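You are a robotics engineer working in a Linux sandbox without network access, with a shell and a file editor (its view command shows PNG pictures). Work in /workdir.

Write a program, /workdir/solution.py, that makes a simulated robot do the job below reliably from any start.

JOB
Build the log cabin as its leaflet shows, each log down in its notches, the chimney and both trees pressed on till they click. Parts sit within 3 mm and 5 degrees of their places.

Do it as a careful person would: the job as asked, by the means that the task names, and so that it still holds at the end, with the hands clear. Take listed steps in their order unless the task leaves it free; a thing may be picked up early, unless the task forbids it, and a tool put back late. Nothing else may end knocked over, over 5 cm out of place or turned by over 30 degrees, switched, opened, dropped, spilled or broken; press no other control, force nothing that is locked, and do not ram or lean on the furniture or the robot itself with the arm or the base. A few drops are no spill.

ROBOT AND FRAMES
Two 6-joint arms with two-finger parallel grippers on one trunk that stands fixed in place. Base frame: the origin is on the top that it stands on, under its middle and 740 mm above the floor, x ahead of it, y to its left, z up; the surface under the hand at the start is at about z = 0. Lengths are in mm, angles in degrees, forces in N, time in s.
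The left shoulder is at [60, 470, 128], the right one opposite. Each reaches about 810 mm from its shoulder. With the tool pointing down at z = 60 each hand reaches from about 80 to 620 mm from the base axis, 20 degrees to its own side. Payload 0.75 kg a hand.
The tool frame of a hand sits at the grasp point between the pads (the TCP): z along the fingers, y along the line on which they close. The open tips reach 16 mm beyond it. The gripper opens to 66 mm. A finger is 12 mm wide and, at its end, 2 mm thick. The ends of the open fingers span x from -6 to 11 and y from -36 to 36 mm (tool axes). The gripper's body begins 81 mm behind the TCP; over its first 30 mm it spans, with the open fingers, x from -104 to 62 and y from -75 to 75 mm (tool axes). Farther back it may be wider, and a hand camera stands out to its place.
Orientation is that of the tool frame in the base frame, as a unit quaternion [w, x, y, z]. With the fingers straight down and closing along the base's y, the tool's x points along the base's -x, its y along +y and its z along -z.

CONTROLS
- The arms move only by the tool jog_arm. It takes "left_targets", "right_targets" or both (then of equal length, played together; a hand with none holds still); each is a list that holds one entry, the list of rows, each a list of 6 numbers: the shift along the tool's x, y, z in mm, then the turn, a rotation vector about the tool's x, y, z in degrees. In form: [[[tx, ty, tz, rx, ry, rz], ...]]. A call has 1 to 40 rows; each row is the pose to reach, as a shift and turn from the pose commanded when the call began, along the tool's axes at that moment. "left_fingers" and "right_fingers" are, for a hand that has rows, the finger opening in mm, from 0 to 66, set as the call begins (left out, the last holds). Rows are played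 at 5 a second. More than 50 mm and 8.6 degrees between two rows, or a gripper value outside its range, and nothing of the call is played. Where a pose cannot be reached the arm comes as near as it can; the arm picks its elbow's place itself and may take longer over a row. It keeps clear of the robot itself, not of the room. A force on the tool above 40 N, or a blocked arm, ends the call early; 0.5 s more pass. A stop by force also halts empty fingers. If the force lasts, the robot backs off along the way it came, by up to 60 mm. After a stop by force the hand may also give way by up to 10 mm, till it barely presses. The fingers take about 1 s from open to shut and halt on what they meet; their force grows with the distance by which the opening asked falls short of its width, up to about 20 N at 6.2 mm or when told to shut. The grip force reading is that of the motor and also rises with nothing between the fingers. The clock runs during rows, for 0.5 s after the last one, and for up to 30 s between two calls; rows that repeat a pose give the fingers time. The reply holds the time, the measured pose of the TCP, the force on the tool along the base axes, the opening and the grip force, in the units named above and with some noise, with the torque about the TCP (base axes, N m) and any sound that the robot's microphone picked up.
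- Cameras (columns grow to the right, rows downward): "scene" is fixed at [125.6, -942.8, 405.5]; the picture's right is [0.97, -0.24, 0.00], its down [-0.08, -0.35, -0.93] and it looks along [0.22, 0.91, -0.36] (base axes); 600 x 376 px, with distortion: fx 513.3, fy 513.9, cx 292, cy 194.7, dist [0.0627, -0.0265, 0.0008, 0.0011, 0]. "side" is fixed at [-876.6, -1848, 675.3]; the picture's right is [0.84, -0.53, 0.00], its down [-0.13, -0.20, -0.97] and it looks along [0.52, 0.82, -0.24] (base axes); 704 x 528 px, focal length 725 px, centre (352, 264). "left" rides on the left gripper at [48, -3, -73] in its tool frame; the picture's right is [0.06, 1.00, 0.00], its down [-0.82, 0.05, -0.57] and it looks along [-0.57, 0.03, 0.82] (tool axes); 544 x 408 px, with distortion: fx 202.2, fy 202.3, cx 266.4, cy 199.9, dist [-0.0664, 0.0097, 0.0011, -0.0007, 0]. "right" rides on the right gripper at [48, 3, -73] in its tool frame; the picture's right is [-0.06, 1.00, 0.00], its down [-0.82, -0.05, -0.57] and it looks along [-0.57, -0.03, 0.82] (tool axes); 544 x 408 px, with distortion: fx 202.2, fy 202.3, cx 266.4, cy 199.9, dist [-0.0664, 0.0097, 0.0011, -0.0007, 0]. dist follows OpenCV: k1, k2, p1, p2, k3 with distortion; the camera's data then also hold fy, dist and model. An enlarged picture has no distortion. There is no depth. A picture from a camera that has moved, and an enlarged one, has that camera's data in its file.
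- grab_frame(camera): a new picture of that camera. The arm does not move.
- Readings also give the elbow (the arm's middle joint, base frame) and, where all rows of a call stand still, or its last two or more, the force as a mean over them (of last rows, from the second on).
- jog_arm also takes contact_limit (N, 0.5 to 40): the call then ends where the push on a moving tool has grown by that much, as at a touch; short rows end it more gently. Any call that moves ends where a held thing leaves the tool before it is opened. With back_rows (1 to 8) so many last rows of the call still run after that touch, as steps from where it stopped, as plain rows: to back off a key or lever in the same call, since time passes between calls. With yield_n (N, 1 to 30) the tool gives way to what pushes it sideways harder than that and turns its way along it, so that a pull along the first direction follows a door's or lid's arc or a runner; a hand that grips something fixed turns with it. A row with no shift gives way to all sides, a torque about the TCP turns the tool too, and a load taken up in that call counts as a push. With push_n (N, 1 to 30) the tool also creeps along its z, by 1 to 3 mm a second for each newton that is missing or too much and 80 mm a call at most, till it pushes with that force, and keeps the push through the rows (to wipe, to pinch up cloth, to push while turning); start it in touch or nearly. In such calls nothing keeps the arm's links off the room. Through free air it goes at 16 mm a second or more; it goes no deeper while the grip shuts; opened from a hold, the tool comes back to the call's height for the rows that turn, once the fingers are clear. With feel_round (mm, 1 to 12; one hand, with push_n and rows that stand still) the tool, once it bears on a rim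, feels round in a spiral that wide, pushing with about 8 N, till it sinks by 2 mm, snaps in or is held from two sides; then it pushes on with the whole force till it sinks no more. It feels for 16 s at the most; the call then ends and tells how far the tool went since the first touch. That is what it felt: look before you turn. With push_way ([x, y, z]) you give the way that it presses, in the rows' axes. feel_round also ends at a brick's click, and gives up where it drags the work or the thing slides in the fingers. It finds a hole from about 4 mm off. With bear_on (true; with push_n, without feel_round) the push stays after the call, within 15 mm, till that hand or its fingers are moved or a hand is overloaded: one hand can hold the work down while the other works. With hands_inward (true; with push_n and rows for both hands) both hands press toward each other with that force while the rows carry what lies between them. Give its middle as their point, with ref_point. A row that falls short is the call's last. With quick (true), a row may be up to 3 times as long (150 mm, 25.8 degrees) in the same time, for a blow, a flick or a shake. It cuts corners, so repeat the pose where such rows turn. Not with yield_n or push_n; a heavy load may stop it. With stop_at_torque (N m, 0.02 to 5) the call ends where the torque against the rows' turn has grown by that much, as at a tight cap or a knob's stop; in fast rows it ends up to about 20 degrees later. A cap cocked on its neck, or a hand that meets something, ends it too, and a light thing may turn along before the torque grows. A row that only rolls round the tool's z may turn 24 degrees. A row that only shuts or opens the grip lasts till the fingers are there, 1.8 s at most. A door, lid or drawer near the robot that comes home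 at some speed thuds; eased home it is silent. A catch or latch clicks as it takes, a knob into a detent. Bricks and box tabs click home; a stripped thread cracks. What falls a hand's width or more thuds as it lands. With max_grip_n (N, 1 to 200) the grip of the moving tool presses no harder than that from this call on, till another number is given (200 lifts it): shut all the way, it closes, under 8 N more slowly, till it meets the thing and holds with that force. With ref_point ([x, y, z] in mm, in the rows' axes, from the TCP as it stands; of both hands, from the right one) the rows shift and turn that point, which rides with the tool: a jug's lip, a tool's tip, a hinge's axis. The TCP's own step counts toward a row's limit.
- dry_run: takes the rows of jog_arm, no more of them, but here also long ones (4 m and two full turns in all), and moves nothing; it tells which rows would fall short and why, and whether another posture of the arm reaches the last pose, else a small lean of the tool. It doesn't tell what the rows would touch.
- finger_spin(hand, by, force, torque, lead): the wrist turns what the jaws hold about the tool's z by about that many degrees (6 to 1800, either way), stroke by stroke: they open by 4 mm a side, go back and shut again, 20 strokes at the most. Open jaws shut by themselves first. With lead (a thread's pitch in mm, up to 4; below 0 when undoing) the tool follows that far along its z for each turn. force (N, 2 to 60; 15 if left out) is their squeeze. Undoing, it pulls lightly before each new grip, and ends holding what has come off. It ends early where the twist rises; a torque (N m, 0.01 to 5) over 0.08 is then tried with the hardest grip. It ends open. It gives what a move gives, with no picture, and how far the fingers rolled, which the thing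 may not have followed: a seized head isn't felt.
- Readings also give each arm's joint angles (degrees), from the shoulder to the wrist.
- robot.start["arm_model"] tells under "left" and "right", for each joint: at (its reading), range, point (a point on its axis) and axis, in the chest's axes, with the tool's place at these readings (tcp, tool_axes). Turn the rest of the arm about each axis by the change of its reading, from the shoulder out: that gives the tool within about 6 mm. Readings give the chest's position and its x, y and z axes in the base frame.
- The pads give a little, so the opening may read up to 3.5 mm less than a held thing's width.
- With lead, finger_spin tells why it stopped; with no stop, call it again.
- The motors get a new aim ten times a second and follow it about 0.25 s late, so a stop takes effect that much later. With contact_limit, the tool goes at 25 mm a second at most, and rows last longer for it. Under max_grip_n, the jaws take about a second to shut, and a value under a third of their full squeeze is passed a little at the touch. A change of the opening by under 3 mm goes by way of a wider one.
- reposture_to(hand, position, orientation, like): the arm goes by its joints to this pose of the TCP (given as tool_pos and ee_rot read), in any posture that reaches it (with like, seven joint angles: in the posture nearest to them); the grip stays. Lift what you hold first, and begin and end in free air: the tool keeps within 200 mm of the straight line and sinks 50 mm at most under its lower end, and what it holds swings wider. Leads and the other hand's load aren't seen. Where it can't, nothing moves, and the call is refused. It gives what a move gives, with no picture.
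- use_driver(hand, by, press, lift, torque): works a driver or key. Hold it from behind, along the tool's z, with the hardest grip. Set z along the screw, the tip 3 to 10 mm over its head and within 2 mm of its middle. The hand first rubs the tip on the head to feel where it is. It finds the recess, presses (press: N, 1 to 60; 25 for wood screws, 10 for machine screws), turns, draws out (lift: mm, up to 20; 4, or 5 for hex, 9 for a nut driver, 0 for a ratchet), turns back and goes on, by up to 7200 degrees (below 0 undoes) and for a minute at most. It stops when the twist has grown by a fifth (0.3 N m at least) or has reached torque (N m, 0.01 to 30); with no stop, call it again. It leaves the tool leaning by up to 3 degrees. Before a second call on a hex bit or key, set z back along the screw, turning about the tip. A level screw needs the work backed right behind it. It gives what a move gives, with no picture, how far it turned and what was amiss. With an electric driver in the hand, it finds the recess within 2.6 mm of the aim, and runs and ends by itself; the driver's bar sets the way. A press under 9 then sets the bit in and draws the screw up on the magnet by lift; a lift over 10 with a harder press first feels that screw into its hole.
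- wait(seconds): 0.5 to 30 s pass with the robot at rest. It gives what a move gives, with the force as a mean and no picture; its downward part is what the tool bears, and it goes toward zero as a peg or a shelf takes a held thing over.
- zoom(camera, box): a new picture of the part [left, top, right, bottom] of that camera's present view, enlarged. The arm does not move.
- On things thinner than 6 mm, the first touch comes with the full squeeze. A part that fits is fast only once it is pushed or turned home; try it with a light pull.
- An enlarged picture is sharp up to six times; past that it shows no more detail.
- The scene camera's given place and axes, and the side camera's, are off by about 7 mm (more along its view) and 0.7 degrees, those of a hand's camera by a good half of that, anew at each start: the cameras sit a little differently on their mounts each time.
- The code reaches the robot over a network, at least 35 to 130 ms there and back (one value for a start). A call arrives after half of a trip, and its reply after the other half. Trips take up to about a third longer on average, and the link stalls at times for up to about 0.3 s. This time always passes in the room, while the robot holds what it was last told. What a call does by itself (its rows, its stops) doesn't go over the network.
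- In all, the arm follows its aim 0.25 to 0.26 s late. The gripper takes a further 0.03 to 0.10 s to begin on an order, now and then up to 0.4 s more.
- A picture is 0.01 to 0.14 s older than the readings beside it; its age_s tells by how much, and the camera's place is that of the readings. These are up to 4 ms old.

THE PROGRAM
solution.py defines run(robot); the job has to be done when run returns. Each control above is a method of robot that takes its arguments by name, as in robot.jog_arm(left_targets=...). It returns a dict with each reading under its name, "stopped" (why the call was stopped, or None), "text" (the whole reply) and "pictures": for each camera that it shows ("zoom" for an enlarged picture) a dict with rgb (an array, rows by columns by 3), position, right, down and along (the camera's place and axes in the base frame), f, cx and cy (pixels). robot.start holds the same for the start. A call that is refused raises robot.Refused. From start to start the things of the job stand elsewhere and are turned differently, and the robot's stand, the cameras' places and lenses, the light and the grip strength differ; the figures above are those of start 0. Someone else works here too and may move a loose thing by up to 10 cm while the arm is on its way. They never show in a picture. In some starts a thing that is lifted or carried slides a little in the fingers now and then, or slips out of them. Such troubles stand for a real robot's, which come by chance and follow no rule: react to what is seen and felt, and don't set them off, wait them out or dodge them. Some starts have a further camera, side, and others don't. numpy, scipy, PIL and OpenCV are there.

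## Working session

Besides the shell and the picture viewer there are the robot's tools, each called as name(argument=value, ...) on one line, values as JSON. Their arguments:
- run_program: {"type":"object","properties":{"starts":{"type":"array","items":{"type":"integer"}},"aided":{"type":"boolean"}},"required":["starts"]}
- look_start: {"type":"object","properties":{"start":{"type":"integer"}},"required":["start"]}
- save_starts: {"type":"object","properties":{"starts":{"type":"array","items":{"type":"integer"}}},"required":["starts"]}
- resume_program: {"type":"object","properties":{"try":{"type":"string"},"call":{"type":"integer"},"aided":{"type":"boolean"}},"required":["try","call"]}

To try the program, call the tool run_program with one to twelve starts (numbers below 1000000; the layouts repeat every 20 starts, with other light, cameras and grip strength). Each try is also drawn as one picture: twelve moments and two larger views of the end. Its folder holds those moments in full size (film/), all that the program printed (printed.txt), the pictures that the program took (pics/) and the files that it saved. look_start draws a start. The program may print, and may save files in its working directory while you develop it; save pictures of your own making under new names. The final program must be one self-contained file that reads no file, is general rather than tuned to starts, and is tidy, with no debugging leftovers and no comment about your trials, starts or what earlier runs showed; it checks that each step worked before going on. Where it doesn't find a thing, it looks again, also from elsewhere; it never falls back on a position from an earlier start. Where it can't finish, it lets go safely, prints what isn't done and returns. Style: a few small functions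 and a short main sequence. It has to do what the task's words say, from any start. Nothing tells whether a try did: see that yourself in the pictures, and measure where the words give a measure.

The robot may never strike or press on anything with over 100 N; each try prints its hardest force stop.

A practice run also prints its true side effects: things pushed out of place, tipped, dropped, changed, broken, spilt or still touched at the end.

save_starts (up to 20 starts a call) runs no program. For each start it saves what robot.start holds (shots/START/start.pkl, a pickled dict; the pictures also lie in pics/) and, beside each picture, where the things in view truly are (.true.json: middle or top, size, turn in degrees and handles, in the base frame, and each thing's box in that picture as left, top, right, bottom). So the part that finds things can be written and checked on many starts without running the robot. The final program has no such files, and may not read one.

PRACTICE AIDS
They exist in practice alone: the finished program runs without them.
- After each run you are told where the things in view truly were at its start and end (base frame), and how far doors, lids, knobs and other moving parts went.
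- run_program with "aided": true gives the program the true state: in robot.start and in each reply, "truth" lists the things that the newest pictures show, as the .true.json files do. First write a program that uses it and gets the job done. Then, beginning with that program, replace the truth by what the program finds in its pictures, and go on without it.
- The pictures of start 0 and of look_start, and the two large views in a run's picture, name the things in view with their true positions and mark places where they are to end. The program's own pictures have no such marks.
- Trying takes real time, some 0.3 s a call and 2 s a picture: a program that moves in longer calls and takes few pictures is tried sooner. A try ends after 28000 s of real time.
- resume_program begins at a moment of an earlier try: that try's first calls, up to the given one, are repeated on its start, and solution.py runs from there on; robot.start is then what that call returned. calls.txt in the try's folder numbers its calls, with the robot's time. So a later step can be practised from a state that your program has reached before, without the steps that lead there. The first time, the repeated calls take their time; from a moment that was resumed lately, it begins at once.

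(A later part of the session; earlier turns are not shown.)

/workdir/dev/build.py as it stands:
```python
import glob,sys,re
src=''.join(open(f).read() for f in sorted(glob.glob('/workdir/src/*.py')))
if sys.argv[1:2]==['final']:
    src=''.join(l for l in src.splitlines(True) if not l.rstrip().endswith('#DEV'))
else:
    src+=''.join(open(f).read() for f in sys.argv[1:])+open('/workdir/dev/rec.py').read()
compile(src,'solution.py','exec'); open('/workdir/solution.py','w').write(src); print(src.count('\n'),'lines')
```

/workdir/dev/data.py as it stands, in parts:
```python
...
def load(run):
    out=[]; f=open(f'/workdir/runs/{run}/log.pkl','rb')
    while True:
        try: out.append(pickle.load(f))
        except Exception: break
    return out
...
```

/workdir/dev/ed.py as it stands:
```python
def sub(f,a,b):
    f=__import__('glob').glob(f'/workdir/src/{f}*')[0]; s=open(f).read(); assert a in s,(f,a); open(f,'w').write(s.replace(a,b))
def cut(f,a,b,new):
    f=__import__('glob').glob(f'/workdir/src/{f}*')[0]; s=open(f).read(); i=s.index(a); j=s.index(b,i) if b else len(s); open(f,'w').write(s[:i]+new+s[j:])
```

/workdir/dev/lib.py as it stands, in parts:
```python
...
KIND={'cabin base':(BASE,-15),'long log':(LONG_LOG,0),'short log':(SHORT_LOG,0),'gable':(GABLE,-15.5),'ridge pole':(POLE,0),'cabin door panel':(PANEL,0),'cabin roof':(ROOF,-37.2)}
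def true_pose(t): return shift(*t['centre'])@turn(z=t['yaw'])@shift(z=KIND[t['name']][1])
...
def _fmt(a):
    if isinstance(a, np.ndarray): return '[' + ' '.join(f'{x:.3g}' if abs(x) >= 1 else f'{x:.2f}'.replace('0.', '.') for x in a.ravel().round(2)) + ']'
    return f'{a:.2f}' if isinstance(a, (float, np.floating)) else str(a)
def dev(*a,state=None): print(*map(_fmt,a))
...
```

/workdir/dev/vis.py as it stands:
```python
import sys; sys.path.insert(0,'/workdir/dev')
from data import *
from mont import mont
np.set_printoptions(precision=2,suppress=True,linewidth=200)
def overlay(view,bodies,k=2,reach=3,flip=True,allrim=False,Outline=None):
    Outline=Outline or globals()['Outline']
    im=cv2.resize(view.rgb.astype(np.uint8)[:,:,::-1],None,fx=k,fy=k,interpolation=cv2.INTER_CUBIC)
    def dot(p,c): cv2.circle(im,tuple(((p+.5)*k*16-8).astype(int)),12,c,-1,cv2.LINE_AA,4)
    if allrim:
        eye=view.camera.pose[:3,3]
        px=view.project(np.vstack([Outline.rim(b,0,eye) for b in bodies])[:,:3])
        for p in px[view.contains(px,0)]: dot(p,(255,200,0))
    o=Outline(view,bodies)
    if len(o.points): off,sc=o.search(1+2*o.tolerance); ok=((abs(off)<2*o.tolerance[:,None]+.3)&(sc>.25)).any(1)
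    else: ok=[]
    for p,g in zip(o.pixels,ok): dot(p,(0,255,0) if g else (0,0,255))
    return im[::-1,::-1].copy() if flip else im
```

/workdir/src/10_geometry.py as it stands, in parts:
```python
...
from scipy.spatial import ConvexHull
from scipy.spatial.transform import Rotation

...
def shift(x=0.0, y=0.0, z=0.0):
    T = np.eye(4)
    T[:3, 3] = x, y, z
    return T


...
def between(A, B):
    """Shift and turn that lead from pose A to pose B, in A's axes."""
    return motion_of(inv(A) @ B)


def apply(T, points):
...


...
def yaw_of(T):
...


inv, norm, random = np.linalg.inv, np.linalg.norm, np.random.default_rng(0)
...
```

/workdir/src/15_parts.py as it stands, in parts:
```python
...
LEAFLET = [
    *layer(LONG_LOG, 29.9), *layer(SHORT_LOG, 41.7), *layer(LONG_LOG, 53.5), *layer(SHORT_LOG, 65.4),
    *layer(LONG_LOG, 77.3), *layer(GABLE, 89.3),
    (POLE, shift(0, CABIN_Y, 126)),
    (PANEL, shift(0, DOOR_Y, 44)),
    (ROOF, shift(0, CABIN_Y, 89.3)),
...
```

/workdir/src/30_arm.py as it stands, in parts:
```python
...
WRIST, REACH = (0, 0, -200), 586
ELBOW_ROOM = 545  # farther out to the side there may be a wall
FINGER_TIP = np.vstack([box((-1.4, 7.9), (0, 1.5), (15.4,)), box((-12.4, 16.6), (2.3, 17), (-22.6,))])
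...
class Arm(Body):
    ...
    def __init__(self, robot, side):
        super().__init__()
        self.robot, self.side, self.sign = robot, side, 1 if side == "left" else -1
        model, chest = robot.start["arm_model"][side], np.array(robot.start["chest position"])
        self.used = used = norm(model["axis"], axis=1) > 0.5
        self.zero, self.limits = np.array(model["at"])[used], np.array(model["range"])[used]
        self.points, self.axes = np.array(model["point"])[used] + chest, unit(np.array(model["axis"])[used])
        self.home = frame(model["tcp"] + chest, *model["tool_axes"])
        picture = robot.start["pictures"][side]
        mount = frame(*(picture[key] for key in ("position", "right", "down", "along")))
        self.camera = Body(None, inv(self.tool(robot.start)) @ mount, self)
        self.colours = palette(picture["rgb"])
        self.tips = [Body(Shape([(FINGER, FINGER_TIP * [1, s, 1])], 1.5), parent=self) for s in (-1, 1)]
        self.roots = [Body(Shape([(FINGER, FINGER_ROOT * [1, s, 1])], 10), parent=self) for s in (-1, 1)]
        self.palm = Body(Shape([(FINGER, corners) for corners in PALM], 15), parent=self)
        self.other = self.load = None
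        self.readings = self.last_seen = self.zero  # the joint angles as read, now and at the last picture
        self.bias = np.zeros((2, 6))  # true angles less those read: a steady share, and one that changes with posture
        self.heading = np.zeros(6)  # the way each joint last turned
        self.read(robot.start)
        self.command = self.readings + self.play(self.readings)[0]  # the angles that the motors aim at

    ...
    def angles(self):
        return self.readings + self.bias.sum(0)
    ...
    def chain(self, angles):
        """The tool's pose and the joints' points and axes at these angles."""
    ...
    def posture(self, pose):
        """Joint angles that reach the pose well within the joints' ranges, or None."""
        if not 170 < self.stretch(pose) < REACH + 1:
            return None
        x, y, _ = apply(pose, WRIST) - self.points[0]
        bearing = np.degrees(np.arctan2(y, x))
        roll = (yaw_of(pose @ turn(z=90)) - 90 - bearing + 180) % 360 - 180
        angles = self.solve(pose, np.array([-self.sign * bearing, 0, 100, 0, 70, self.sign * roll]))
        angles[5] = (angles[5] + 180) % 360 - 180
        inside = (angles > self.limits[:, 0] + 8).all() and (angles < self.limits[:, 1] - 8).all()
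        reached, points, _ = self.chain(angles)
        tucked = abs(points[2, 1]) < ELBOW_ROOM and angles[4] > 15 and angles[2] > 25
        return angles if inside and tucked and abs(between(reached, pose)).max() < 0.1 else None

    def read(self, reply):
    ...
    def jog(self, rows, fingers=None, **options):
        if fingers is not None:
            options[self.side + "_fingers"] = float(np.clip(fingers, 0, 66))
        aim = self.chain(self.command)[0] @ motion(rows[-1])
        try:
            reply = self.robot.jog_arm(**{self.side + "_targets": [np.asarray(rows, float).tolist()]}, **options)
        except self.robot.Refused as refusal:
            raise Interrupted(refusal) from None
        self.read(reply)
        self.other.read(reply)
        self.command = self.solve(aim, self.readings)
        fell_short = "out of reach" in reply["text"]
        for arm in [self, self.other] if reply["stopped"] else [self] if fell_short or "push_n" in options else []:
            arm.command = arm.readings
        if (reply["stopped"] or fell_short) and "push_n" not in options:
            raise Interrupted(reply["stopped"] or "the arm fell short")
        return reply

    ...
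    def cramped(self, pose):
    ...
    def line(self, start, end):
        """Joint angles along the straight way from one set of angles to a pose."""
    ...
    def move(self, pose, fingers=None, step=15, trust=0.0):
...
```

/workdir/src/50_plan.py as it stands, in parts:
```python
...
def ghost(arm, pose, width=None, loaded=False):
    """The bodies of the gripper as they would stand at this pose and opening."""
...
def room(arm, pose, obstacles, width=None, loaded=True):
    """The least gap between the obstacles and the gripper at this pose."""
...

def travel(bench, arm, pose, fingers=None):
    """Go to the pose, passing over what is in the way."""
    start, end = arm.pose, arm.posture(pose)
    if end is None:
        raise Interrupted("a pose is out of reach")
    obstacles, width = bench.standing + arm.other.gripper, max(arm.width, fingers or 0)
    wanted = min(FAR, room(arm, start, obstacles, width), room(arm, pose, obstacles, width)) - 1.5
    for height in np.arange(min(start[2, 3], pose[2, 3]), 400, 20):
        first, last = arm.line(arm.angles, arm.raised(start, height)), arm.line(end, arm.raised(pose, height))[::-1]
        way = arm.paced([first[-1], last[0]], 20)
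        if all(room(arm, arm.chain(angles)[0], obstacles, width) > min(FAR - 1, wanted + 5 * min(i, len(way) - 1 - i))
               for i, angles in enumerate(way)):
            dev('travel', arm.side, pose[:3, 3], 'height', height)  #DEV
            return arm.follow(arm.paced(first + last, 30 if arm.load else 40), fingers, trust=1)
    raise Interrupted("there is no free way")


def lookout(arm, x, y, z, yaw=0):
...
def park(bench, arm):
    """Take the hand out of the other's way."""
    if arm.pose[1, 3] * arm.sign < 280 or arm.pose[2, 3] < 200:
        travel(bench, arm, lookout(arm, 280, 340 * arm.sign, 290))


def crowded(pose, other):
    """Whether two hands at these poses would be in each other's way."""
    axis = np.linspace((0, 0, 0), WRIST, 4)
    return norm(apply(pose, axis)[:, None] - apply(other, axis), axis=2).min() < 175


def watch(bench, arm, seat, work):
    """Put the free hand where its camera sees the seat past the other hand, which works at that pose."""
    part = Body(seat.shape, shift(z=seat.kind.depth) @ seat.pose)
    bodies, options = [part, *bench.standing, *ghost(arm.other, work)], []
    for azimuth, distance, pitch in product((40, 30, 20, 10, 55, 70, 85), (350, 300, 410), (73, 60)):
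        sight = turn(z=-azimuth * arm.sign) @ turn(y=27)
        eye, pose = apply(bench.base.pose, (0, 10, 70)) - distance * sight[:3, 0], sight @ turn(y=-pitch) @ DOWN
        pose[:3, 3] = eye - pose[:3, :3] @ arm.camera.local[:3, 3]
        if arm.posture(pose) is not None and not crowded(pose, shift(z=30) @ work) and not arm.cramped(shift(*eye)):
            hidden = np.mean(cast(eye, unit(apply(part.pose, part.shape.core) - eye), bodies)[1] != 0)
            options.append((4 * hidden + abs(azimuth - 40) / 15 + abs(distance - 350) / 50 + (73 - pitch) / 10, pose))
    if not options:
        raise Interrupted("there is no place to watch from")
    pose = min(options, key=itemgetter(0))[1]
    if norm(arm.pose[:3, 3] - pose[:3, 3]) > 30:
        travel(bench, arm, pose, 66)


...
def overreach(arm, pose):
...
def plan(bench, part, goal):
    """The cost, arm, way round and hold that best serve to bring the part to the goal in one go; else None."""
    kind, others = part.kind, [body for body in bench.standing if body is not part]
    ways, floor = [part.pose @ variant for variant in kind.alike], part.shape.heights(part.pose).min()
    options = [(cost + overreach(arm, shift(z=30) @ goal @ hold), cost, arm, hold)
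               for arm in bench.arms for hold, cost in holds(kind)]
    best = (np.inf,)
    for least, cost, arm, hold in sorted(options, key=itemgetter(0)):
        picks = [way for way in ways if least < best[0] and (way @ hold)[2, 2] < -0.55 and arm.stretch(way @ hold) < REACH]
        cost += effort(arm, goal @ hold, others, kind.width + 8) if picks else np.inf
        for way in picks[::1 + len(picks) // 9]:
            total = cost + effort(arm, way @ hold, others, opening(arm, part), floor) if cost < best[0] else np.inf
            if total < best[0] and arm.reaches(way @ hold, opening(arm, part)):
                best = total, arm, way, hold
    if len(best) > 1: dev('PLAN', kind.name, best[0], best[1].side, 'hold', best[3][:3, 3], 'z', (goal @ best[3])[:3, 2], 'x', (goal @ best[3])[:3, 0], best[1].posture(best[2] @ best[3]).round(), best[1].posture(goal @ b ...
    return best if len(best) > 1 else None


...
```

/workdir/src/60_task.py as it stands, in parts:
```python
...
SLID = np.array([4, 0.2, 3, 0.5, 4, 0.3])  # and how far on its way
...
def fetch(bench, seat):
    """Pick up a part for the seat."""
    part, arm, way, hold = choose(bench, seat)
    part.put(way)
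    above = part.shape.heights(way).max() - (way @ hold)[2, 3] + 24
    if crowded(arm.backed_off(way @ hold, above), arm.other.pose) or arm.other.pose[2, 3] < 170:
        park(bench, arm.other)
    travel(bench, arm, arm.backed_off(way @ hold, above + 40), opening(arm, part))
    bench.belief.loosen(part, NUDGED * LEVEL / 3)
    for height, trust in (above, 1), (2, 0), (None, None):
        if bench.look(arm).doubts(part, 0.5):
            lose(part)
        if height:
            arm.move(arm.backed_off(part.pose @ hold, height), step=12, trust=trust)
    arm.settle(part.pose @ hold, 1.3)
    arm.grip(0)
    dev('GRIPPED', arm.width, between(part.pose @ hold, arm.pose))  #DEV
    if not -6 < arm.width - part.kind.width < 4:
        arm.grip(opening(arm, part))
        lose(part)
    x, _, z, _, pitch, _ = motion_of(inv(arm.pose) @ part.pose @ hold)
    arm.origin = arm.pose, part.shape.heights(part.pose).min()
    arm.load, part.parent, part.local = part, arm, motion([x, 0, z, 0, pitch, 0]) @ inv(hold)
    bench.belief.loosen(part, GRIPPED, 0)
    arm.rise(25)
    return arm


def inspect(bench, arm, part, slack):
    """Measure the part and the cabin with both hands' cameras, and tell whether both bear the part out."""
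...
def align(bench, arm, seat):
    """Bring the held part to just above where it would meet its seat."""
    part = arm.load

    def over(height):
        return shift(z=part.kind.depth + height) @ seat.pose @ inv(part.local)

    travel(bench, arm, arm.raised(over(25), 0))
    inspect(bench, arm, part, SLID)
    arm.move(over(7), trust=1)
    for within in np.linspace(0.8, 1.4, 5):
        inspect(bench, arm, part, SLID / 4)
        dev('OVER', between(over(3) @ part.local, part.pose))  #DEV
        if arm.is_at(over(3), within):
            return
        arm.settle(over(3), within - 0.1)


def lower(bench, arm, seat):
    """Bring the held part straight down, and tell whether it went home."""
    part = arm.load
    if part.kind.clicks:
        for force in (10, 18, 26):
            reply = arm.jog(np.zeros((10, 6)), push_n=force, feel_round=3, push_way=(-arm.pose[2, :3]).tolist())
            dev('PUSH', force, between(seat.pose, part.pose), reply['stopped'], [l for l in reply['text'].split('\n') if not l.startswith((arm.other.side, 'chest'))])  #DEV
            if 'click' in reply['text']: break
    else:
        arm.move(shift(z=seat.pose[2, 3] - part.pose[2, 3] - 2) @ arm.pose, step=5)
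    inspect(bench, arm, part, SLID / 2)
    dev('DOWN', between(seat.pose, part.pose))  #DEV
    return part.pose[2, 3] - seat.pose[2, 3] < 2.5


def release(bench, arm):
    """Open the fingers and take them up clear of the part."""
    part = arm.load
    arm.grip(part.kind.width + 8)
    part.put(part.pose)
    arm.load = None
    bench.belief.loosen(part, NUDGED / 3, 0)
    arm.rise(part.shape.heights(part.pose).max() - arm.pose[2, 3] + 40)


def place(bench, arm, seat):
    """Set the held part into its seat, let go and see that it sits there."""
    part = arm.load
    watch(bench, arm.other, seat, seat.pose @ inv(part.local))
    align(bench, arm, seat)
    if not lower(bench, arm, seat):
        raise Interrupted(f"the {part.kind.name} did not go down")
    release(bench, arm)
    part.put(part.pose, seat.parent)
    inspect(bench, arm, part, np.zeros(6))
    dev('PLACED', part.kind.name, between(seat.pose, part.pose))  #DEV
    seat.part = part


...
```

```bash
cd /workdir && cat > /tmp/e.py <<'E'
exec(open('/workdir/dev/ed.py').read())
sub('30',"ELBOW_ROOM = 545","MAST = np.linspace((0, 0, 40), (-280, 0, 500), 10)\nELBOW_ROOM = 545")
sub('30','''        reached, points, _ = self.chain(angles)
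        tucked = abs(points[2, 1]) < ELBOW_ROOM and angles[4] > 15 and angles[2] > 25
        return angles if inside and tucked and abs(between(reached, pose)).max() < 0.1 else None
''','''        reached, limb = abs(between(self.chain(angles)[0], pose)).max() < 0.1, self.limb(angles)
        clear = abs(limb[0, 1]) < ELBOW_ROOM and cdist(limb, MAST).min() > 135
        return angles if inside and reached and clear and angles[4] > 15 and angles[2] > 25 else None

    def limb(self, angles):
        """Points along the arm from the elbow to the TCP."""
        pose, points, _ = self.chain(angles)
        wrist = apply(pose, WRIST)
        return np.vstack([np.linspace(points[2], wrist, 5), np.linspace(wrist, pose[:3, 3], 4)[1:]])

    def crowds(self, angles):
        """Whether the arm at these angles would be too near the other."""
        return cdist(self.limb(angles), self.other.limb(self.other.angles)).min() < 170
''')
sub('10','from scipy.spatial.transform','from scipy.spatial.distance import cdist\nfrom scipy.spatial.transform')
sub('30','''        fell_short = "out of reach" in reply["text"]
''','''        self.clicked |= any(line.startswith("heard") and ("snap" in line or "click" in line) for line in reply["text"].splitlines())
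        fell_short = "out of reach" in reply["text"]
''')
sub('30',"        self.other = self.load = None\n","        self.other = self.load = self.origin = None\n        self.clicked = False\n")
cut('50','def crowded(','def watch','')
sub('50',"not crowded(pose, shift(z=30) @ work) and not arm.cramped(shift(*eye)):","not arm.crowds(angles) and not arm.cramped(shift(*eye)):")
sub('50',"        if arm.posture(pose) is not None and not arm.crowds","        angles = arm.posture(pose)\n        if angles is not None and not arm.crowds")
sub('50','''def watch(bench, arm, seat, work):
    """Put the free hand where its camera sees the seat past the other hand, which works at that pose."""''','''def watch(bench, arm, seat):
    """Put the free hand where its camera sees the seat past the other hand, which hovers over that."""''')
sub('50',"ghost(arm.other, work)","ghost(arm.other, shift(z=-25) @ arm.other.pose)")
sub('50','''def travel(bench, arm, pose, fingers=None):
    """Go to the pose, passing over what is in the way."""''','''def travel(bench, arm, pose, fingers=None, first_right=True):
    """Go to the pose, passing over what is in the way. With first right, the other hand makes room."""''')
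sub('50','''    obstacles, width = bench.standing + arm.other''','''    if first_right and any(map(arm.crowds, np.linspace(arm.angles, end, 6)[2:])):
        park(bench, arm.other)
    obstacles, width = bench.standing + arm.other''')
sub('50',"travel(bench, arm, lookout(arm, 280, 340 * arm.sign, 290))","travel(bench, arm, lookout(arm, 280, 340 * arm.sign, 290), first_right=False)")
sub('50',"        travel(bench, arm, pose, 66)\n","        travel(bench, arm, pose, 66, first_right=False)\n")
sub('50','''    options = [(cost + overreach(arm, shift(z=30) @ goal @ hold), cost, arm, hold)
''','''    options = [(cost + overreach(arm, shift(z=30) @ goal @ hold), cost + 6 * (part.pose[1, 3] * arm.sign < -80), arm, hold)
''')
cut('60',"    if crowded(arm.backed_off","    travel(bench, arm, arm.backed_off","")
sub('60',"    watch(bench, arm.other, seat, seat.pose @ inv(part.local))\n","")
sub('60',"    inspect(bench, arm, part, SLID)\n","    watch(bench, arm.other, seat)\n    inspect(bench, arm, part, SLID)\n")
cut('60','def lower(','def release(','''def lower(bench, arm, seat):
    """Bring the held part straight down, pressing it on if it is to click, and tell whether it went home."""
    part, arm.clicked = arm.load, False
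    arm.move(shift(z=seat.pose[2, 3] - part.pose[2, 3] - 2) @ arm.pose, step=5)
    inspect(bench, arm, part, SLID / 2)
    dev('DOWN', between(seat.pose, part.pose), arm.clicked)  #DEV
    for force in (8, 12, 16) if part.kind.clicks and part.pose[2, 3] - seat.pose[2, 3] < 7 else ():
        if not arm.clicked:
            reply = arm.jog(np.zeros((8, 6)), push_n=force, push_way=(-arm.pose[2, :3]).tolist())
            dev('PUSH', force, between(seat.pose, part.pose), reply['stopped'], [l for l in reply['text'].split('\\n') if not l.startswith((arm.other.side, 'chest'))])  #DEV
    return part.kind.clicks and arm.clicked or part.pose[2, 3] - seat.pose[2, 3] < 2.5


''')
E
python3 /tmp/e.py; python3 dev/build.py; cat > dev/acc.py <<'E'
# acc.py 017 : true final offsets from the seats (x y z yaw tilt) and the program's estimates at release
exec(open('/workdir/dev/lib.py').read())
for d in sorted(glob.glob(f'/workdir/runs/{sys.argv[1]}*')):
    run=d.split('/')[-1]; last={}; B=None
    for n,k,r in load(run):
        T=[t for t in r.get('truth') or [] if 'centre' in t and t['name'] in KIND]
        for t in T:
            if t['name']=='cabin base': B=true_pose(t)
        for t in T:
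            for i,(kind,place) in enumerate(LEAFLET):
                e=(inv(B)@true_pose(t))[:3,3]-place[:3,3]
                if KIND[t['name']][0] is kind and norm(e)<11: last[i]=np.r_[e,(t['yaw']-yaw_of(B)+45)%90-45,t.get('tilt',0)]
    print(run,' '.join(f"{norm(last[i][:3]):.1f}"+('!' if abs(last[i][3:]).max()>2 else '') if i in last else '-' for i in range(15)))
    if 'v' in sys.argv:
        for i in last:
            if norm(last[i][:3])>2: print('   ',i,LEAFLET[i][0].name,_fmt(last[i]))
E
python3 dev/acc.py 015 v
```

```text
1415 lines
015_start1 0.1 0.4 0.9 1.8 1.1 1.3 1.9 1.5 2.0 3.5 3.0 2.7 4.0 2.1! -
    9 long log [-1.27 3.24 -.30 .00 .00]
    10 gable [-1.22 2.71 .20 .00 .00]
    11 gable [-1.28 2.32 .20 .00 .00]
    12 ridge pole [-2.8 2.83 .00 -1 .00]
    13 door [-1.2 -1.44 1 -1 4]
015_start3 0.8 0.6 1.0 0.5 1.4 0.7 0.9 0.6 0.4 0.7 1.3 - - - -
015_start4 0.3 0.8 0.3 1.4 1.3 1.7 1.1 0.7 1.1 0.7 1.0 2.0 2.9 - -
    11 gable [-1.62 1.17 .20 .00 .00]
    12 ridge pole [-2.83 .83 .00 .00 .00]
015_start5 - - - - - - - - - - - - - - -
```

run_program(starts=[0,2,5,6], aided=true)

```text
start 0: the program ran to its end; ended at 301 s after 236 calls; force stops 0; side effects: none; picture: runs/017_start0/film.png
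truly, at the start (base frame, mm): cabin base middle [328.0, 45.0, 15.0], turned -96.0 degrees; long log middle [221.0, 298.0, 21.0], turned -86.0 degrees; long log middle [274.0, 301.0, 21.0], turned -86.0 degrees; short log middle [210.0, 478.0, 21.0], turned -86.0 degrees; short log middle [263.0, 481.0, 21.0], turned -86.0 degrees; long log middle [327.0, 305.0, 21.0], turned -86.0 degrees; long log middle [380.0, 308.0, 21.0], turned -86.0 degrees; short log middle [315.0, 484.0, 21.0], turned -86.0 degrees; short log middle [368.0, 488.0, 21.0], turned -86.0 degrees; long log middle [433.0, 311.0, 21.0], turned -86.0 degrees; long log middle [486.0, 315.0, 21.0], turned -86.0 degrees; gable middle [429.0, 491.0, 37.0], turned -86.0 degrees; gable middle [470.0, -240.0, 37.0], turned -104.0 degrees; ridge pole middle [430.0, -405.0, 16.0], turned -104.0 degrees; cabin door panel middle [338.0, -188.0, 35.0], turned -104.0 degrees; cabin roof middle [309.0, -371.0, 46.0], turned -104.0 degrees
truly, at the end (base frame, mm): cabin base middle [328.0, 45.0, 15.0], turned -96.0 degrees; long log middle [221.0, 298.0, 21.0], turned -86.0 degrees; long log middle [274.0, 301.0, 21.0], turned -86.0 degrees; short log middle [210.0, 478.0, 21.0], turned -86.0 degrees; short log middle [263.0, 481.0, 21.0], turned -86.0 degrees; long log middle [327.0, 305.0, 21.0], turned -86.0 degrees; long log middle [380.0, 308.0, 21.0], turned -86.0 degrees; short log middle [315.0, 484.0, 21.0], turned -86.0 degrees; short log middle [368.0, 488.0, 21.0], turned -86.0 degrees; long log middle [433.0, 311.0, 21.0], turned -86.0 degrees; long log middle [501.0, 352.0, 20.0], turned -88.0 degrees; gable middle [429.0, 491.0, 37.0], turned -86.0 degrees; gable middle [470.0, -240.0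, 37.0], turned -104.0 degrees; ridge pole middle [430.0, -405.0, 16.0], turned -104.0 degrees; cabin door panel middle [338.0, -188.0, 35.0], turned -104.0 degrees; cabin roof middle [309.0, -371.0, 46.0], turned -104.0 degrees
  96  116 INTERRUPTED the long log did not go down
 135  172 INTERRUPTED the long log did not go down
 166  218 INTERRUPTED the long log did not go down
 184  236 INTERRUPTED the long log did not go down
 199  251 INTERRUPTED the long log did not go down
 213  264 INTERRUPTED the long log did not go down
 228  280 INTERRUPTED the long log did not go down
Not done: long log, long log, short log, short log, long log, long log, short log, short log, long log, long log, gable, gable, ridge pole, door, roof, chimney, tree, tree

start 2: the program ran to its end; ended at 271 s after 223 calls; force stops 0; side effects: none; picture: runs/017_start2/film.png
truly, at the start (base frame, mm): cabin base middle [304.0, 33.0, 15.0], turned -88.0 degrees; long log middle [216.0, 276.0, 21.0], turned -94.0 degrees; long log middle [269.0, 272.0, 21.0], turned -94.0 degrees; short log middle [228.0, 456.0, 21.0], turned -94.0 degrees; short log middle [281.0, 452.0, 21.0], turned -94.0 degrees; long log middle [322.0, 269.0, 21.0], turned -94.0 degrees; long log middle [374.0, 265.0, 21.0], turned -94.0 degrees; short log middle [334.0, 448.0, 21.0], turned -94.0 degrees; short log middle [387.0, 444.0, 21.0], turned -94.0 degrees; long log middle [427.0, 261.0, 21.0], turned -94.0 degrees; long log middle [480.0, 257.0, 21.0], turned -94.0 degrees; gable middle [448.0, 440.0, 37.0], turned -94.0 degrees; gable middle [488.0, -213.0, 37.0], turned -91.0 degrees; ridge pole middle [484.0, -383.0, 16.0], turned -91.0 degrees; cabin door panel middle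 [349.0, -190.0, 35.0], turned -91.0 degrees; cabin roof middle [360.0, -375.0, 46.0], turned -91.0 degrees
truly, at the end (base frame, mm): cabin base middle [304.0, 33.0, 15.0], turned -88.0 degrees; long log middle [216.0, 276.0, 21.0], turned -94.0 degrees; long log middle [286.0, 31.0, 30.0], turned -88.0 degrees; short log middle [228.0, 456.0, 21.0], turned -94.0 degrees; short log middle [281.0, 452.0, 21.0], turned -94.0 degrees; long log middle [322.0, 269.0, 21.0], turned -94.0 degrees; long log middle [374.0, 265.0, 21.0], turned -94.0 degrees; short log middle [334.0, 448.0, 21.0], turned -94.0 degrees; short log middle [388.0, 445.0, 21.0], turned -93.0 degrees; long log middle [427.0, 261.0, 21.0], turned -94.0 degrees; long log middle [361.0, 34.0, 30.0], turned -88.0 degrees; gable middle [448.0, 440.0, 37.0], turned -94.0 degrees; gable middle [488.0, -213.0, 37.0], turned -91.0 degrees; ridge pole middle [484.0, -383.0, 16.0], turned -91.0 degrees; cabin door panel middle [349.0, -190.0, 35.0], turned -91.0 degrees; cabin roof middle [360.0, -375.0, 46.0], turned -91.0 degrees
 129  165 INTERRUPTED the short log did not go down
 142  176 INTERRUPTED the short log did not go down
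 155  188 INTERRUPTED the short log did not go down
 169  202 INTERRUPTED the short log did not go down
 187  221 INTERRUPTED the short log did not go down
 201  235 INTERRUPTED the short log did not go down
 215  248 INTERRUPTED the short log did not go down
Not done: short log, short log, long log, long log, short log, short log, long log, long log, gable, gable, ridge pole, door, roof, chimney, tree, tree

start 5: the program ran to its end; ended at 760 s after 565 calls; force stops 0; side effects: none; picture: runs/017_start5/film.png
truly, at the start (base frame, mm): cabin base middle [360.0, 43.0, 15.0], turned -90.0 degrees; long log middle [217.0, 286.0, 21.0], turned -92.0 degrees; long log middle [270.0, 285.0, 21.0], turned -92.0 degrees; short log middle [222.0, 466.0, 21.0], turned -92.0 degrees; short log middle [275.0, 464.0, 21.0], turned -92.0 degrees; long log middle [323.0, 283.0, 21.0], turned -92.0 degrees; long log middle [376.0, 281.0, 21.0], turned -92.0 degrees; short log middle [328.0, 463.0, 21.0], turned -92.0 degrees; short log middle [381.0, 461.0, 21.0], turned -92.0 degrees; long log middle [429.0, 279.0, 21.0], turned -92.0 degrees; long log middle [482.0, 278.0, 21.0], turned -92.0 degrees; gable middle [442.0, 459.0, 37.0], turned -92.0 degrees; gable middle [447.0, -170.0, 37.0], turned -85.0 degrees; ridge pole middle [461.0, -339.0, 16.0], turned -85.0 degrees; cabin door panel middle [305.0, -162.0, 35.0], turned -85.0 degrees; cabin roof middle [336.0, -345.0, 46.0], turned -85.0 degrees
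truly, at the end (base frame, mm): cabin base middle [360.0, 43.0, 15.0], turned -90.0 degrees; long log middle [345.0, 43.0, 77.0], turned -89.0 degrees; long log middle [343.0, 41.0, 53.0], turned -90.0 degrees; short log middle [382.0, -18.0, 65.0], turned -179.0 degrees; short log middle [380.0, 102.0, 65.0], turned -180.0 degrees; long log middle [343.0, 42.0, 30.0], turned -89.0 degrees; long log middle [419.0, 43.0, 77.0], turned -89.0 degrees; short log middle [382.0, -18.0, 42.0], turned 1.0 degrees; short log middle [381.0, 101.0, 42.0], turned -179.0 degrees; long log middle [419.0, 41.0, 53.0], turned -90.0 degrees; long log middle [418.0, 42.0, 30.0], turned -90.0 degrees; gable middle [381.0, 104.0, 105.0], turned 1.0 degrees; gable middle [382.0, -16.0, 105.0], turned -179.0 degrees; ridge pole middle [381.0, 44.0, 126.0], turned -89.0 degrees; cabin door panel middle [322.0, 42.0, 44.0], turned -89.0 degrees; cabin roof middle [381.0, 41.0, 127.0], turned -90.0 degrees
 480  640 INTERRUPTED the ridge pole did not go down
 563  750 INTERRUPTED a pose is out of reach
 563  750 INTERRUPTED a pose is out of reach
 563  750 INTERRUPTED a pose is out of reach
 563  750 INTERRUPTED a pose is out of reach
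 563  750 INTERRUPTED a pose is out of reach
 563  750 INTERRUPTED a pose is out of reach
 563  750 INTERRUPTED a pose is out of reach
Not done: chimney, tree, tree

start 6: the program ran to its end; ended at 768 s after 600 calls; force stops 0; side effects: none; picture: runs/017_start6/film.png
truly, at the start (base frame, mm): cabin base middle [372.0, 37.0, 15.0], turned -92.0 degrees; long log middle [215.0, 279.0, 21.0], turned -85.0 degrees; long log middle [267.0, 284.0, 21.0], turned -85.0 degrees; short log middle [199.0, 459.0, 21.0], turned -85.0 degrees; short log middle [252.0, 463.0, 21.0], turned -85.0 degrees; long log middle [320.0, 289.0, 21.0], turned -85.0 degrees; long log middle [373.0, 293.0, 21.0], turned -85.0 degrees; short log middle [304.0, 468.0, 21.0], turned -85.0 degrees; short log middle [357.0, 473.0, 21.0], turned -85.0 degrees; long log middle [426.0, 298.0, 21.0], turned -85.0 degrees; long log middle [479.0, 303.0, 21.0], turned -85.0 degrees; gable middle [418.0, 478.0, 37.0], turned -85.0 degrees; gable middle [455.0, -174.0, 37.0], turned -89.0 degrees; ridge pole middle [458.0, -344.0, 16.0], turned -89.0 degrees; cabin door panel middle [315.0, -156.0, 35.0], turned -89.0 degrees; cabin roof middle [332.0, -341.0, 46.0], turned -89.0 degrees
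truly, at the end (base frame, mm): cabin base middle [372.0, 37.0, 15.0], turned -92.0 degrees; long log middle [356.0, 37.0, 77.0], turned -92.0 degrees; long log middle [355.0, 37.0, 53.0], turned -92.0 degrees; short log middle [391.0, -25.0, 65.0], turned 178.0 degrees; short log middle [396.0, 95.0, 65.0], turned -2.0 degrees; long log middle [355.0, 37.0, 30.0], turned -92.0 degrees; long log middle [430.0, 34.0, 77.0], turned -92.0 degrees; short log middle [391.0, -24.0, 42.0], turned 177.0 degrees; short log middle [396.0, 95.0, 42.0], turned -2.0 degrees; long log middle [430.0, 34.0, 53.0], turned -93.0 degrees; long log middle [430.0, 34.0, 30.0], turned -92.0 degrees; gable middle [395.0, 96.0, 105.0], turned -2.0 degrees; gable middle [391.0, -23.0, 105.0], turned 178.0 degrees; ridge pole middle [392.0, 37.0, 126.0], turned -92.0 degrees; cabin door panel middle [334.0, 39.0, 44.0], turned -92.0 degrees; cabin roof middle [393.0, 36.0, 127.0], turned -92.0 degrees
 165  211 INTERRUPTED stopped in row 11 (left hand): the held thing left the tool; the commanded pose is now the measured one
 598  757 INTERRUPTED a pose is out of reach
 598  757 INTERRUPTED a pose is out of reach
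 598  757 INTERRUPTED a pose is out of reach
 598  757 INTERRUPTED a pose is out of reach
 598  757 INTERRUPTED a pose is out of reach
 598  757 INTERRUPTED a pose is out of reach
 598  757 INTERRUPTED a pose is out of reach
Not done: chimney, tree, tree
```

```bash
cd /workdir; ls; ls runs | tail -20; wc -l src/*.py; cat src/10_geometry.py src/15_parts.py
```

```text
dev
pics
runs
shots
solution.py
src
start0
011_start0
012_start0
012_start1
012_start2
013_start0
013_start1
014_start1
014_start3
014_start4
014_start5
015_start1
015_start3
015_start4
015_start5
016_start5
016_start6
017_start0
017_start2
017_start5
017_start6
  116 src/10_geometry.py
  115 src/15_parts.py
  314 src/20_vision.py
   76 src/25_search.py
  255 src/30_arm.py
  147 src/40_bench.py
  143 src/50_plan.py
  207 src/60_task.py
 1373 total
from contextlib import suppress
from functools import cached_property, partial
from itertools import islice, product
from operator import attrgetter, itemgetter

import cv2
import numpy as np
from scipy.linalg import block_diag
from scipy.spatial import ConvexHull
from scipy.spatial.distance import cdist
from scipy.spatial.transform import Rotation

# ---------------------------------------------------------------- poses (4 x 4, mm and degrees)


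def shift(x=0.0, y=0.0, z=0.0):
    T = np.eye(4)
    T[:3, 3] = x, y, z
    return T


def turn(x=0.0, y=0.0, z=0.0):
    T = np.eye(4)
    T[:3, :3] = cv2.Rodrigues(np.radians([x, y, z]))[0]
    return T


def frame(origin, x, y, z):
    T = shift(*origin)
    T[:3, :3] = Rotation.from_matrix(np.column_stack([x, y, z])).as_matrix()
    return T


def motion(v):
    return shift(*v[:3]) @ turn(*v[3:])


def motion_of(T):
    return np.r_[T[:3, 3], Rotation.from_matrix(T[:3, :3]).as_rotvec(degrees=True)]


def between(A, B):
    """Shift and turn that lead from pose A to pose B, in A's axes."""
    return motion_of(inv(A) @ B)


def apply(T, points):
    return np.asarray(points, float) @ T[:3, :3].T + T[:3, 3]


def unit(v):
    return v / np.maximum(norm(v, axis=-1, keepdims=True), 1e-9)


def yaw_of(T):
    return np.degrees(np.arctan2(T[1, 0], T[0, 0]))


inv, norm, random = np.linalg.inv, np.linalg.norm, np.random.default_rng(0)

# ---------------------------------------------------------------- shapes

TABLE, BOARD, GRASS, LOG, BARK, FIR, BRICK, DOOR, PEG, FINGER = range(10)


class Shape:
    """A union of coloured convex pieces, with sample points along their edges."""

    def __init__(self, pieces, step=3.0):
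        self.pieces, samples = [], []
        for colour, corners in pieces:
            corners = np.asarray(corners, float)
            hull = ConvexHull(corners)
            middle = (corners.min(0) + corners.max(0)) / 2
            planes = np.unique(hull.equations.round(4), axis=0)
            self.pieces.append((colour, planes, middle, norm(corners - middle, axis=1).max()))
            for i, j, k in [(i, j, k) for i, row in enumerate(hull.neighbors) for k, j in enumerate(row) if j > i]:
                n1, n2 = hull.equations[i, :3], hull.equations[j, :3]
                a, b = corners[np.delete(hull.simplices[i], k)]
                count = max(1, round(norm(b - a) / step)) if n1 @ n2 < 0.9999 else 0
                samples += [np.r_[a + (b - a) * (s + 0.5) / count, (b - a) / count, n1, n2, colour]
                            for s in range(count)]
        samples = np.array(samples)
        samples = samples[self.distance(samples[:, :3]) > -0.1]
        self.points, self.steps, self.face1, self.face2 = np.split(samples[:, :12], 4, axis=1)
        self.colours = samples[:, 12].astype(int)
        self.hulls = [np.asarray(corners, float) for _, corners in pieces]
        self.corners = np.vstack(self.hulls)
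        cells = np.vstack([self.corners, self.points])
        self.cloud = cells[np.unique((cells / 5).round(), axis=0, return_index=True)[1]]
        self.radius = norm(self.corners, axis=1).max()
        self.colour = pieces[0][0]
        core = (self.points - 2 * unit(self.face1 + self.face2))[self.colours == self.colour]
        self.core, self.middle = random.permutation(core)[:100], core.mean(0)

    def heights(self, pose):
        return apply(pose, self.corners)[:, 2]

    def distance(self, points):
        """About how far the points lie outside the shape; negative inside."""
        return np.min([(points @ p[:, :3].T + p[:, 3]).max(1) for _, p, _, _ in self.pieces], axis=0)


def box(xs, ys, zs):
    return np.array([(x, y, z) for x in xs for y in ys for z in zs], float)


def beam(xs, half_section):
    """A prism along x whose section is the given (y, z) points and their mirror images."""
    return np.array([(x, s * y, z) for x in xs for y, z in half_section for s in (-1, 1)], float)


def lathe(outline, at=(0, 0, 0), sides=20):
    """A round piece about z from its (radius, z) points."""
    angles = np.arange(sides) * 2 * np.pi / sides
    return np.array([(r * np.cos(a), r * np.sin(a), z) for r, z in outline for a in angles]) + at


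# ---------------------------------------------------------------- the kit

UPPER_HALF = [(11, 0), (9.3, 6.6), (4.2, 12)]
LOWER_HALF = [(y, -z) for y, z in UPPER_HALF]
PEG_OUTLINE = [(3, 0), (3, 8.5), (1.8, 10)]
PLATE_TOP, CABIN_Y, DOOR_Y, TREE_X, TREE_Y, CHIMNEY_X, RIDGE_TOP = 18, 20, -38, 75, -78, 50, 64.5


def log_pieces(length, section):
    half = length / 2
    waist = [(y, z) if abs(z) < 6 else (9.45, 6 * np.sign(z)) for y, z in section if abs(z) < 10]
    spans = [(-half, 13.3 - half), (36.7 - half, half - 36.7), (half - 13.3, half)]
    return [(LOG, beam((-half, half), waist))] + [(LOG, beam(span, section)) for span in spans]


def gable_pieces():
    cheek = np.array([(x, y, z) for x, z in [(8.4, 0), (8.4, 43), (62.5, 5.6), (62.5, 0)] for y in (-9.3, 9.3)])
    plate = [cheek, cheek * [-1, 1, 1], box((-8.4, 8.4), (-9.3, 9.3), (0, 29.4))]
    return log_pieces(125, LOWER_HALF + [(10, 4)]) + [(LOG, corners) for corners in plate]


def base_pieces():
    pieces = [(GRASS, np.vstack([box((a - 110, 110 - a), (b - 100, 100 - b), (c, PLATE_TOP - c))
                                 for a, b, c in [(0, 1.2, 1.2), (1.2, 0, 1.2), (1.2, 1.2, 0)]]))]
    frame = (PLATE_TOP, PLATE_TOP + 7.7)
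    for s in (-1, 1):
        sill = shift(60 * s, CABIN_Y, PLATE_TOP) @ turn(z=90)
        pieces += [(LOG, apply(sill, corners)) for _, corners in log_pieces(125, UPPER_HALF)]
        pieces += [(PEG, lathe(PEG_OUTLINE, (TREE_X * s, TREE_Y, PLATE_TOP), 12)),
                   (BARK, box((-20.5, 20.5), (DOOR_Y + 4.9 * s, DOOR_Y + 7.5 * s), frame)),
                   (BARK, box((17.9 * s, 20.5 * s), (DOOR_Y - 7.5, DOOR_Y + 7.5), frame))]
    return pieces


def roof_pieces():
    slope = np.array([(x, y, z) for x in (-89.6, 89.6) for y, z in [(0, 55), (0, 49), (69.7, 6.5), (69.2, 0)]])
    return [(BARK, slope), (BARK, slope * [1, -1, 1]), (BARK, box((-89.5, 89.5), (-8.7, 8.7), (49.3, RIDGE_TOP))),
            (PEG, lathe(PEG_OUTLINE, (CHIMNEY_X, 0, RIDGE_TOP), 12))]


def tree_pieces():
    tiers = [[(15, 12), (15, 21), (9, 34)], [(12, 34), (6, 47)], [(8.3, 47), (1, 63.6)]]
    return [(FIR, lathe(tier)) for tier in tiers] + [(BARK, lathe([(9, 0), (9, 12)]))]


def pole_pieces():
    return [(BARK, apply(turn(y=90), lathe([(7, -79), (7, 79)])))]


def door_pieces():
    return [(DOOR, box((-17, 17), (-4, 4), (-26, 26))), (PEG, box((-8, 8), (-4.3, -4), (6.7, 19)))]


def chimney_pieces():
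    return [(BRICK, lathe([(8.9, 0), (8.9, 26)])), (BRICK, lathe([(10.5, 26), (10.5, 29.5)]))]


class Kind:
    """A sort of part.

    alike: the turns that leave it the same; nearly: those that change only a detail.
    grips: frames at which the finger tips may end, closing along y on that width.
    depth: how far it goes down into its place from where it first meets it.
    falls: the turns about x at which it can lie, other than upright.
    """

    def __init__(self, name, pieces, alike=(), nearly=(), grips=(), width=0, depth=0, falls=(), clicks=False):
        self.name, self.shape = name, Shape(pieces, 3 if np.ptp(pieces[0][1]) > 60 else 2)
        self.alike, self.nearly = [np.eye(4), *alike], [np.eye(4), *nearly]
        self.grips, self.width, self.depth, self.clicks = grips, width, depth, clicks
        self.rests = [shift(z=-self.shape.heights(turn(x=a)).min()) @ turn(x=a) for a in (0, *falls)]


def spots(z, offset, roll=0):
    return [turn(x=a) @ shift(x, 0, z) for a in {roll, -roll} for x in {0, offset, -offset}]


SLANTED = spots(-5, 0, 13) + spots(-4, 0, 25) + spots(-3.5, 0, 48)
HALF_TURN = [turn(z=180)]
FLIPS = [turn(z=180), turn(x=180), turn(y=180)]
SPINS = [turn(z=a) for a in range(15, 360, 15)]
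OVAL = UPPER_HALF + LOWER_HALF
BASE = Kind("base", base_pieces(), nearly=SPINS[5::6])
LONG_LOG = Kind("long log", log_pieces(170, OVAL), FLIPS, grips=spots(-6, 31) + SLANTED, width=22, depth=6, falls=[66, -66])
SHORT_LOG = Kind("short log", log_pieces(125, OVAL), FLIPS, grips=spots(-6, 12) + SLANTED, width=22, depth=6, falls=[66, -66])
GABLE = Kind("gable", gable_pieces(), HALF_TURN, grips=spots(8, 15), width=19, depth=6, falls=[90])
POLE = Kind("ridge pole", pole_pieces(), FLIPS, grips=spots(-4.5, 20), width=14, depth=14)
ROOF = Kind("roof", roof_pieces(), nearly=HALF_TURN, grips=spots(52, 20), width=17.5, depth=8)
PANEL = Kind("door", door_pieces(), nearly=FLIPS, grips=[shift(0, y, 6) @ turn(z=90) for y in (0, 6, -6)],
             width=34, depth=8, falls=[90])
CHIMNEY = Kind("chimney", chimney_pieces(), SPINS, grips=[shift(z=12) @ spin for spin in SPINS[:12]],
               width=20, depth=10, falls=[87], clicks=True)
TREE = Kind("tree", tree_pieces(), SPINS, grips=[shift(z=9) @ spin for spin in SPINS[:12]],
            width=30, depth=10, falls=[104], clicks=True)


def layer(kind, z):
    if kind is LONG_LOG:
        return [(kind, shift(0, CABIN_Y + y, z)) for y in (37.5, -37.5)]
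    return [(kind, shift(x, CABIN_Y, z) @ turn(z=90)) for x in (-60, 60)]


# The leaflet's steps: each part and its place on the base. The chimney's is on the roof.
LEAFLET = [
    *layer(LONG_LOG, 29.9), *layer(SHORT_LOG, 41.7), *layer(LONG_LOG, 53.5), *layer(SHORT_LOG, 65.4),
    *layer(LONG_LOG, 77.3), *layer(GABLE, 89.3),
    (POLE, shift(0, CABIN_Y, 126)),
    (PANEL, shift(0, DOOR_Y, 44)),
    (ROOF, shift(0, CABIN_Y, 89.3)),
    (CHIMNEY, shift(CHIMNEY_X, 0, RIDGE_TOP)),
    (TREE, shift(-TREE_X, TREE_Y, PLATE_TOP)),
    (TREE, shift(TREE_X, TREE_Y, PLATE_TOP)),
]
```

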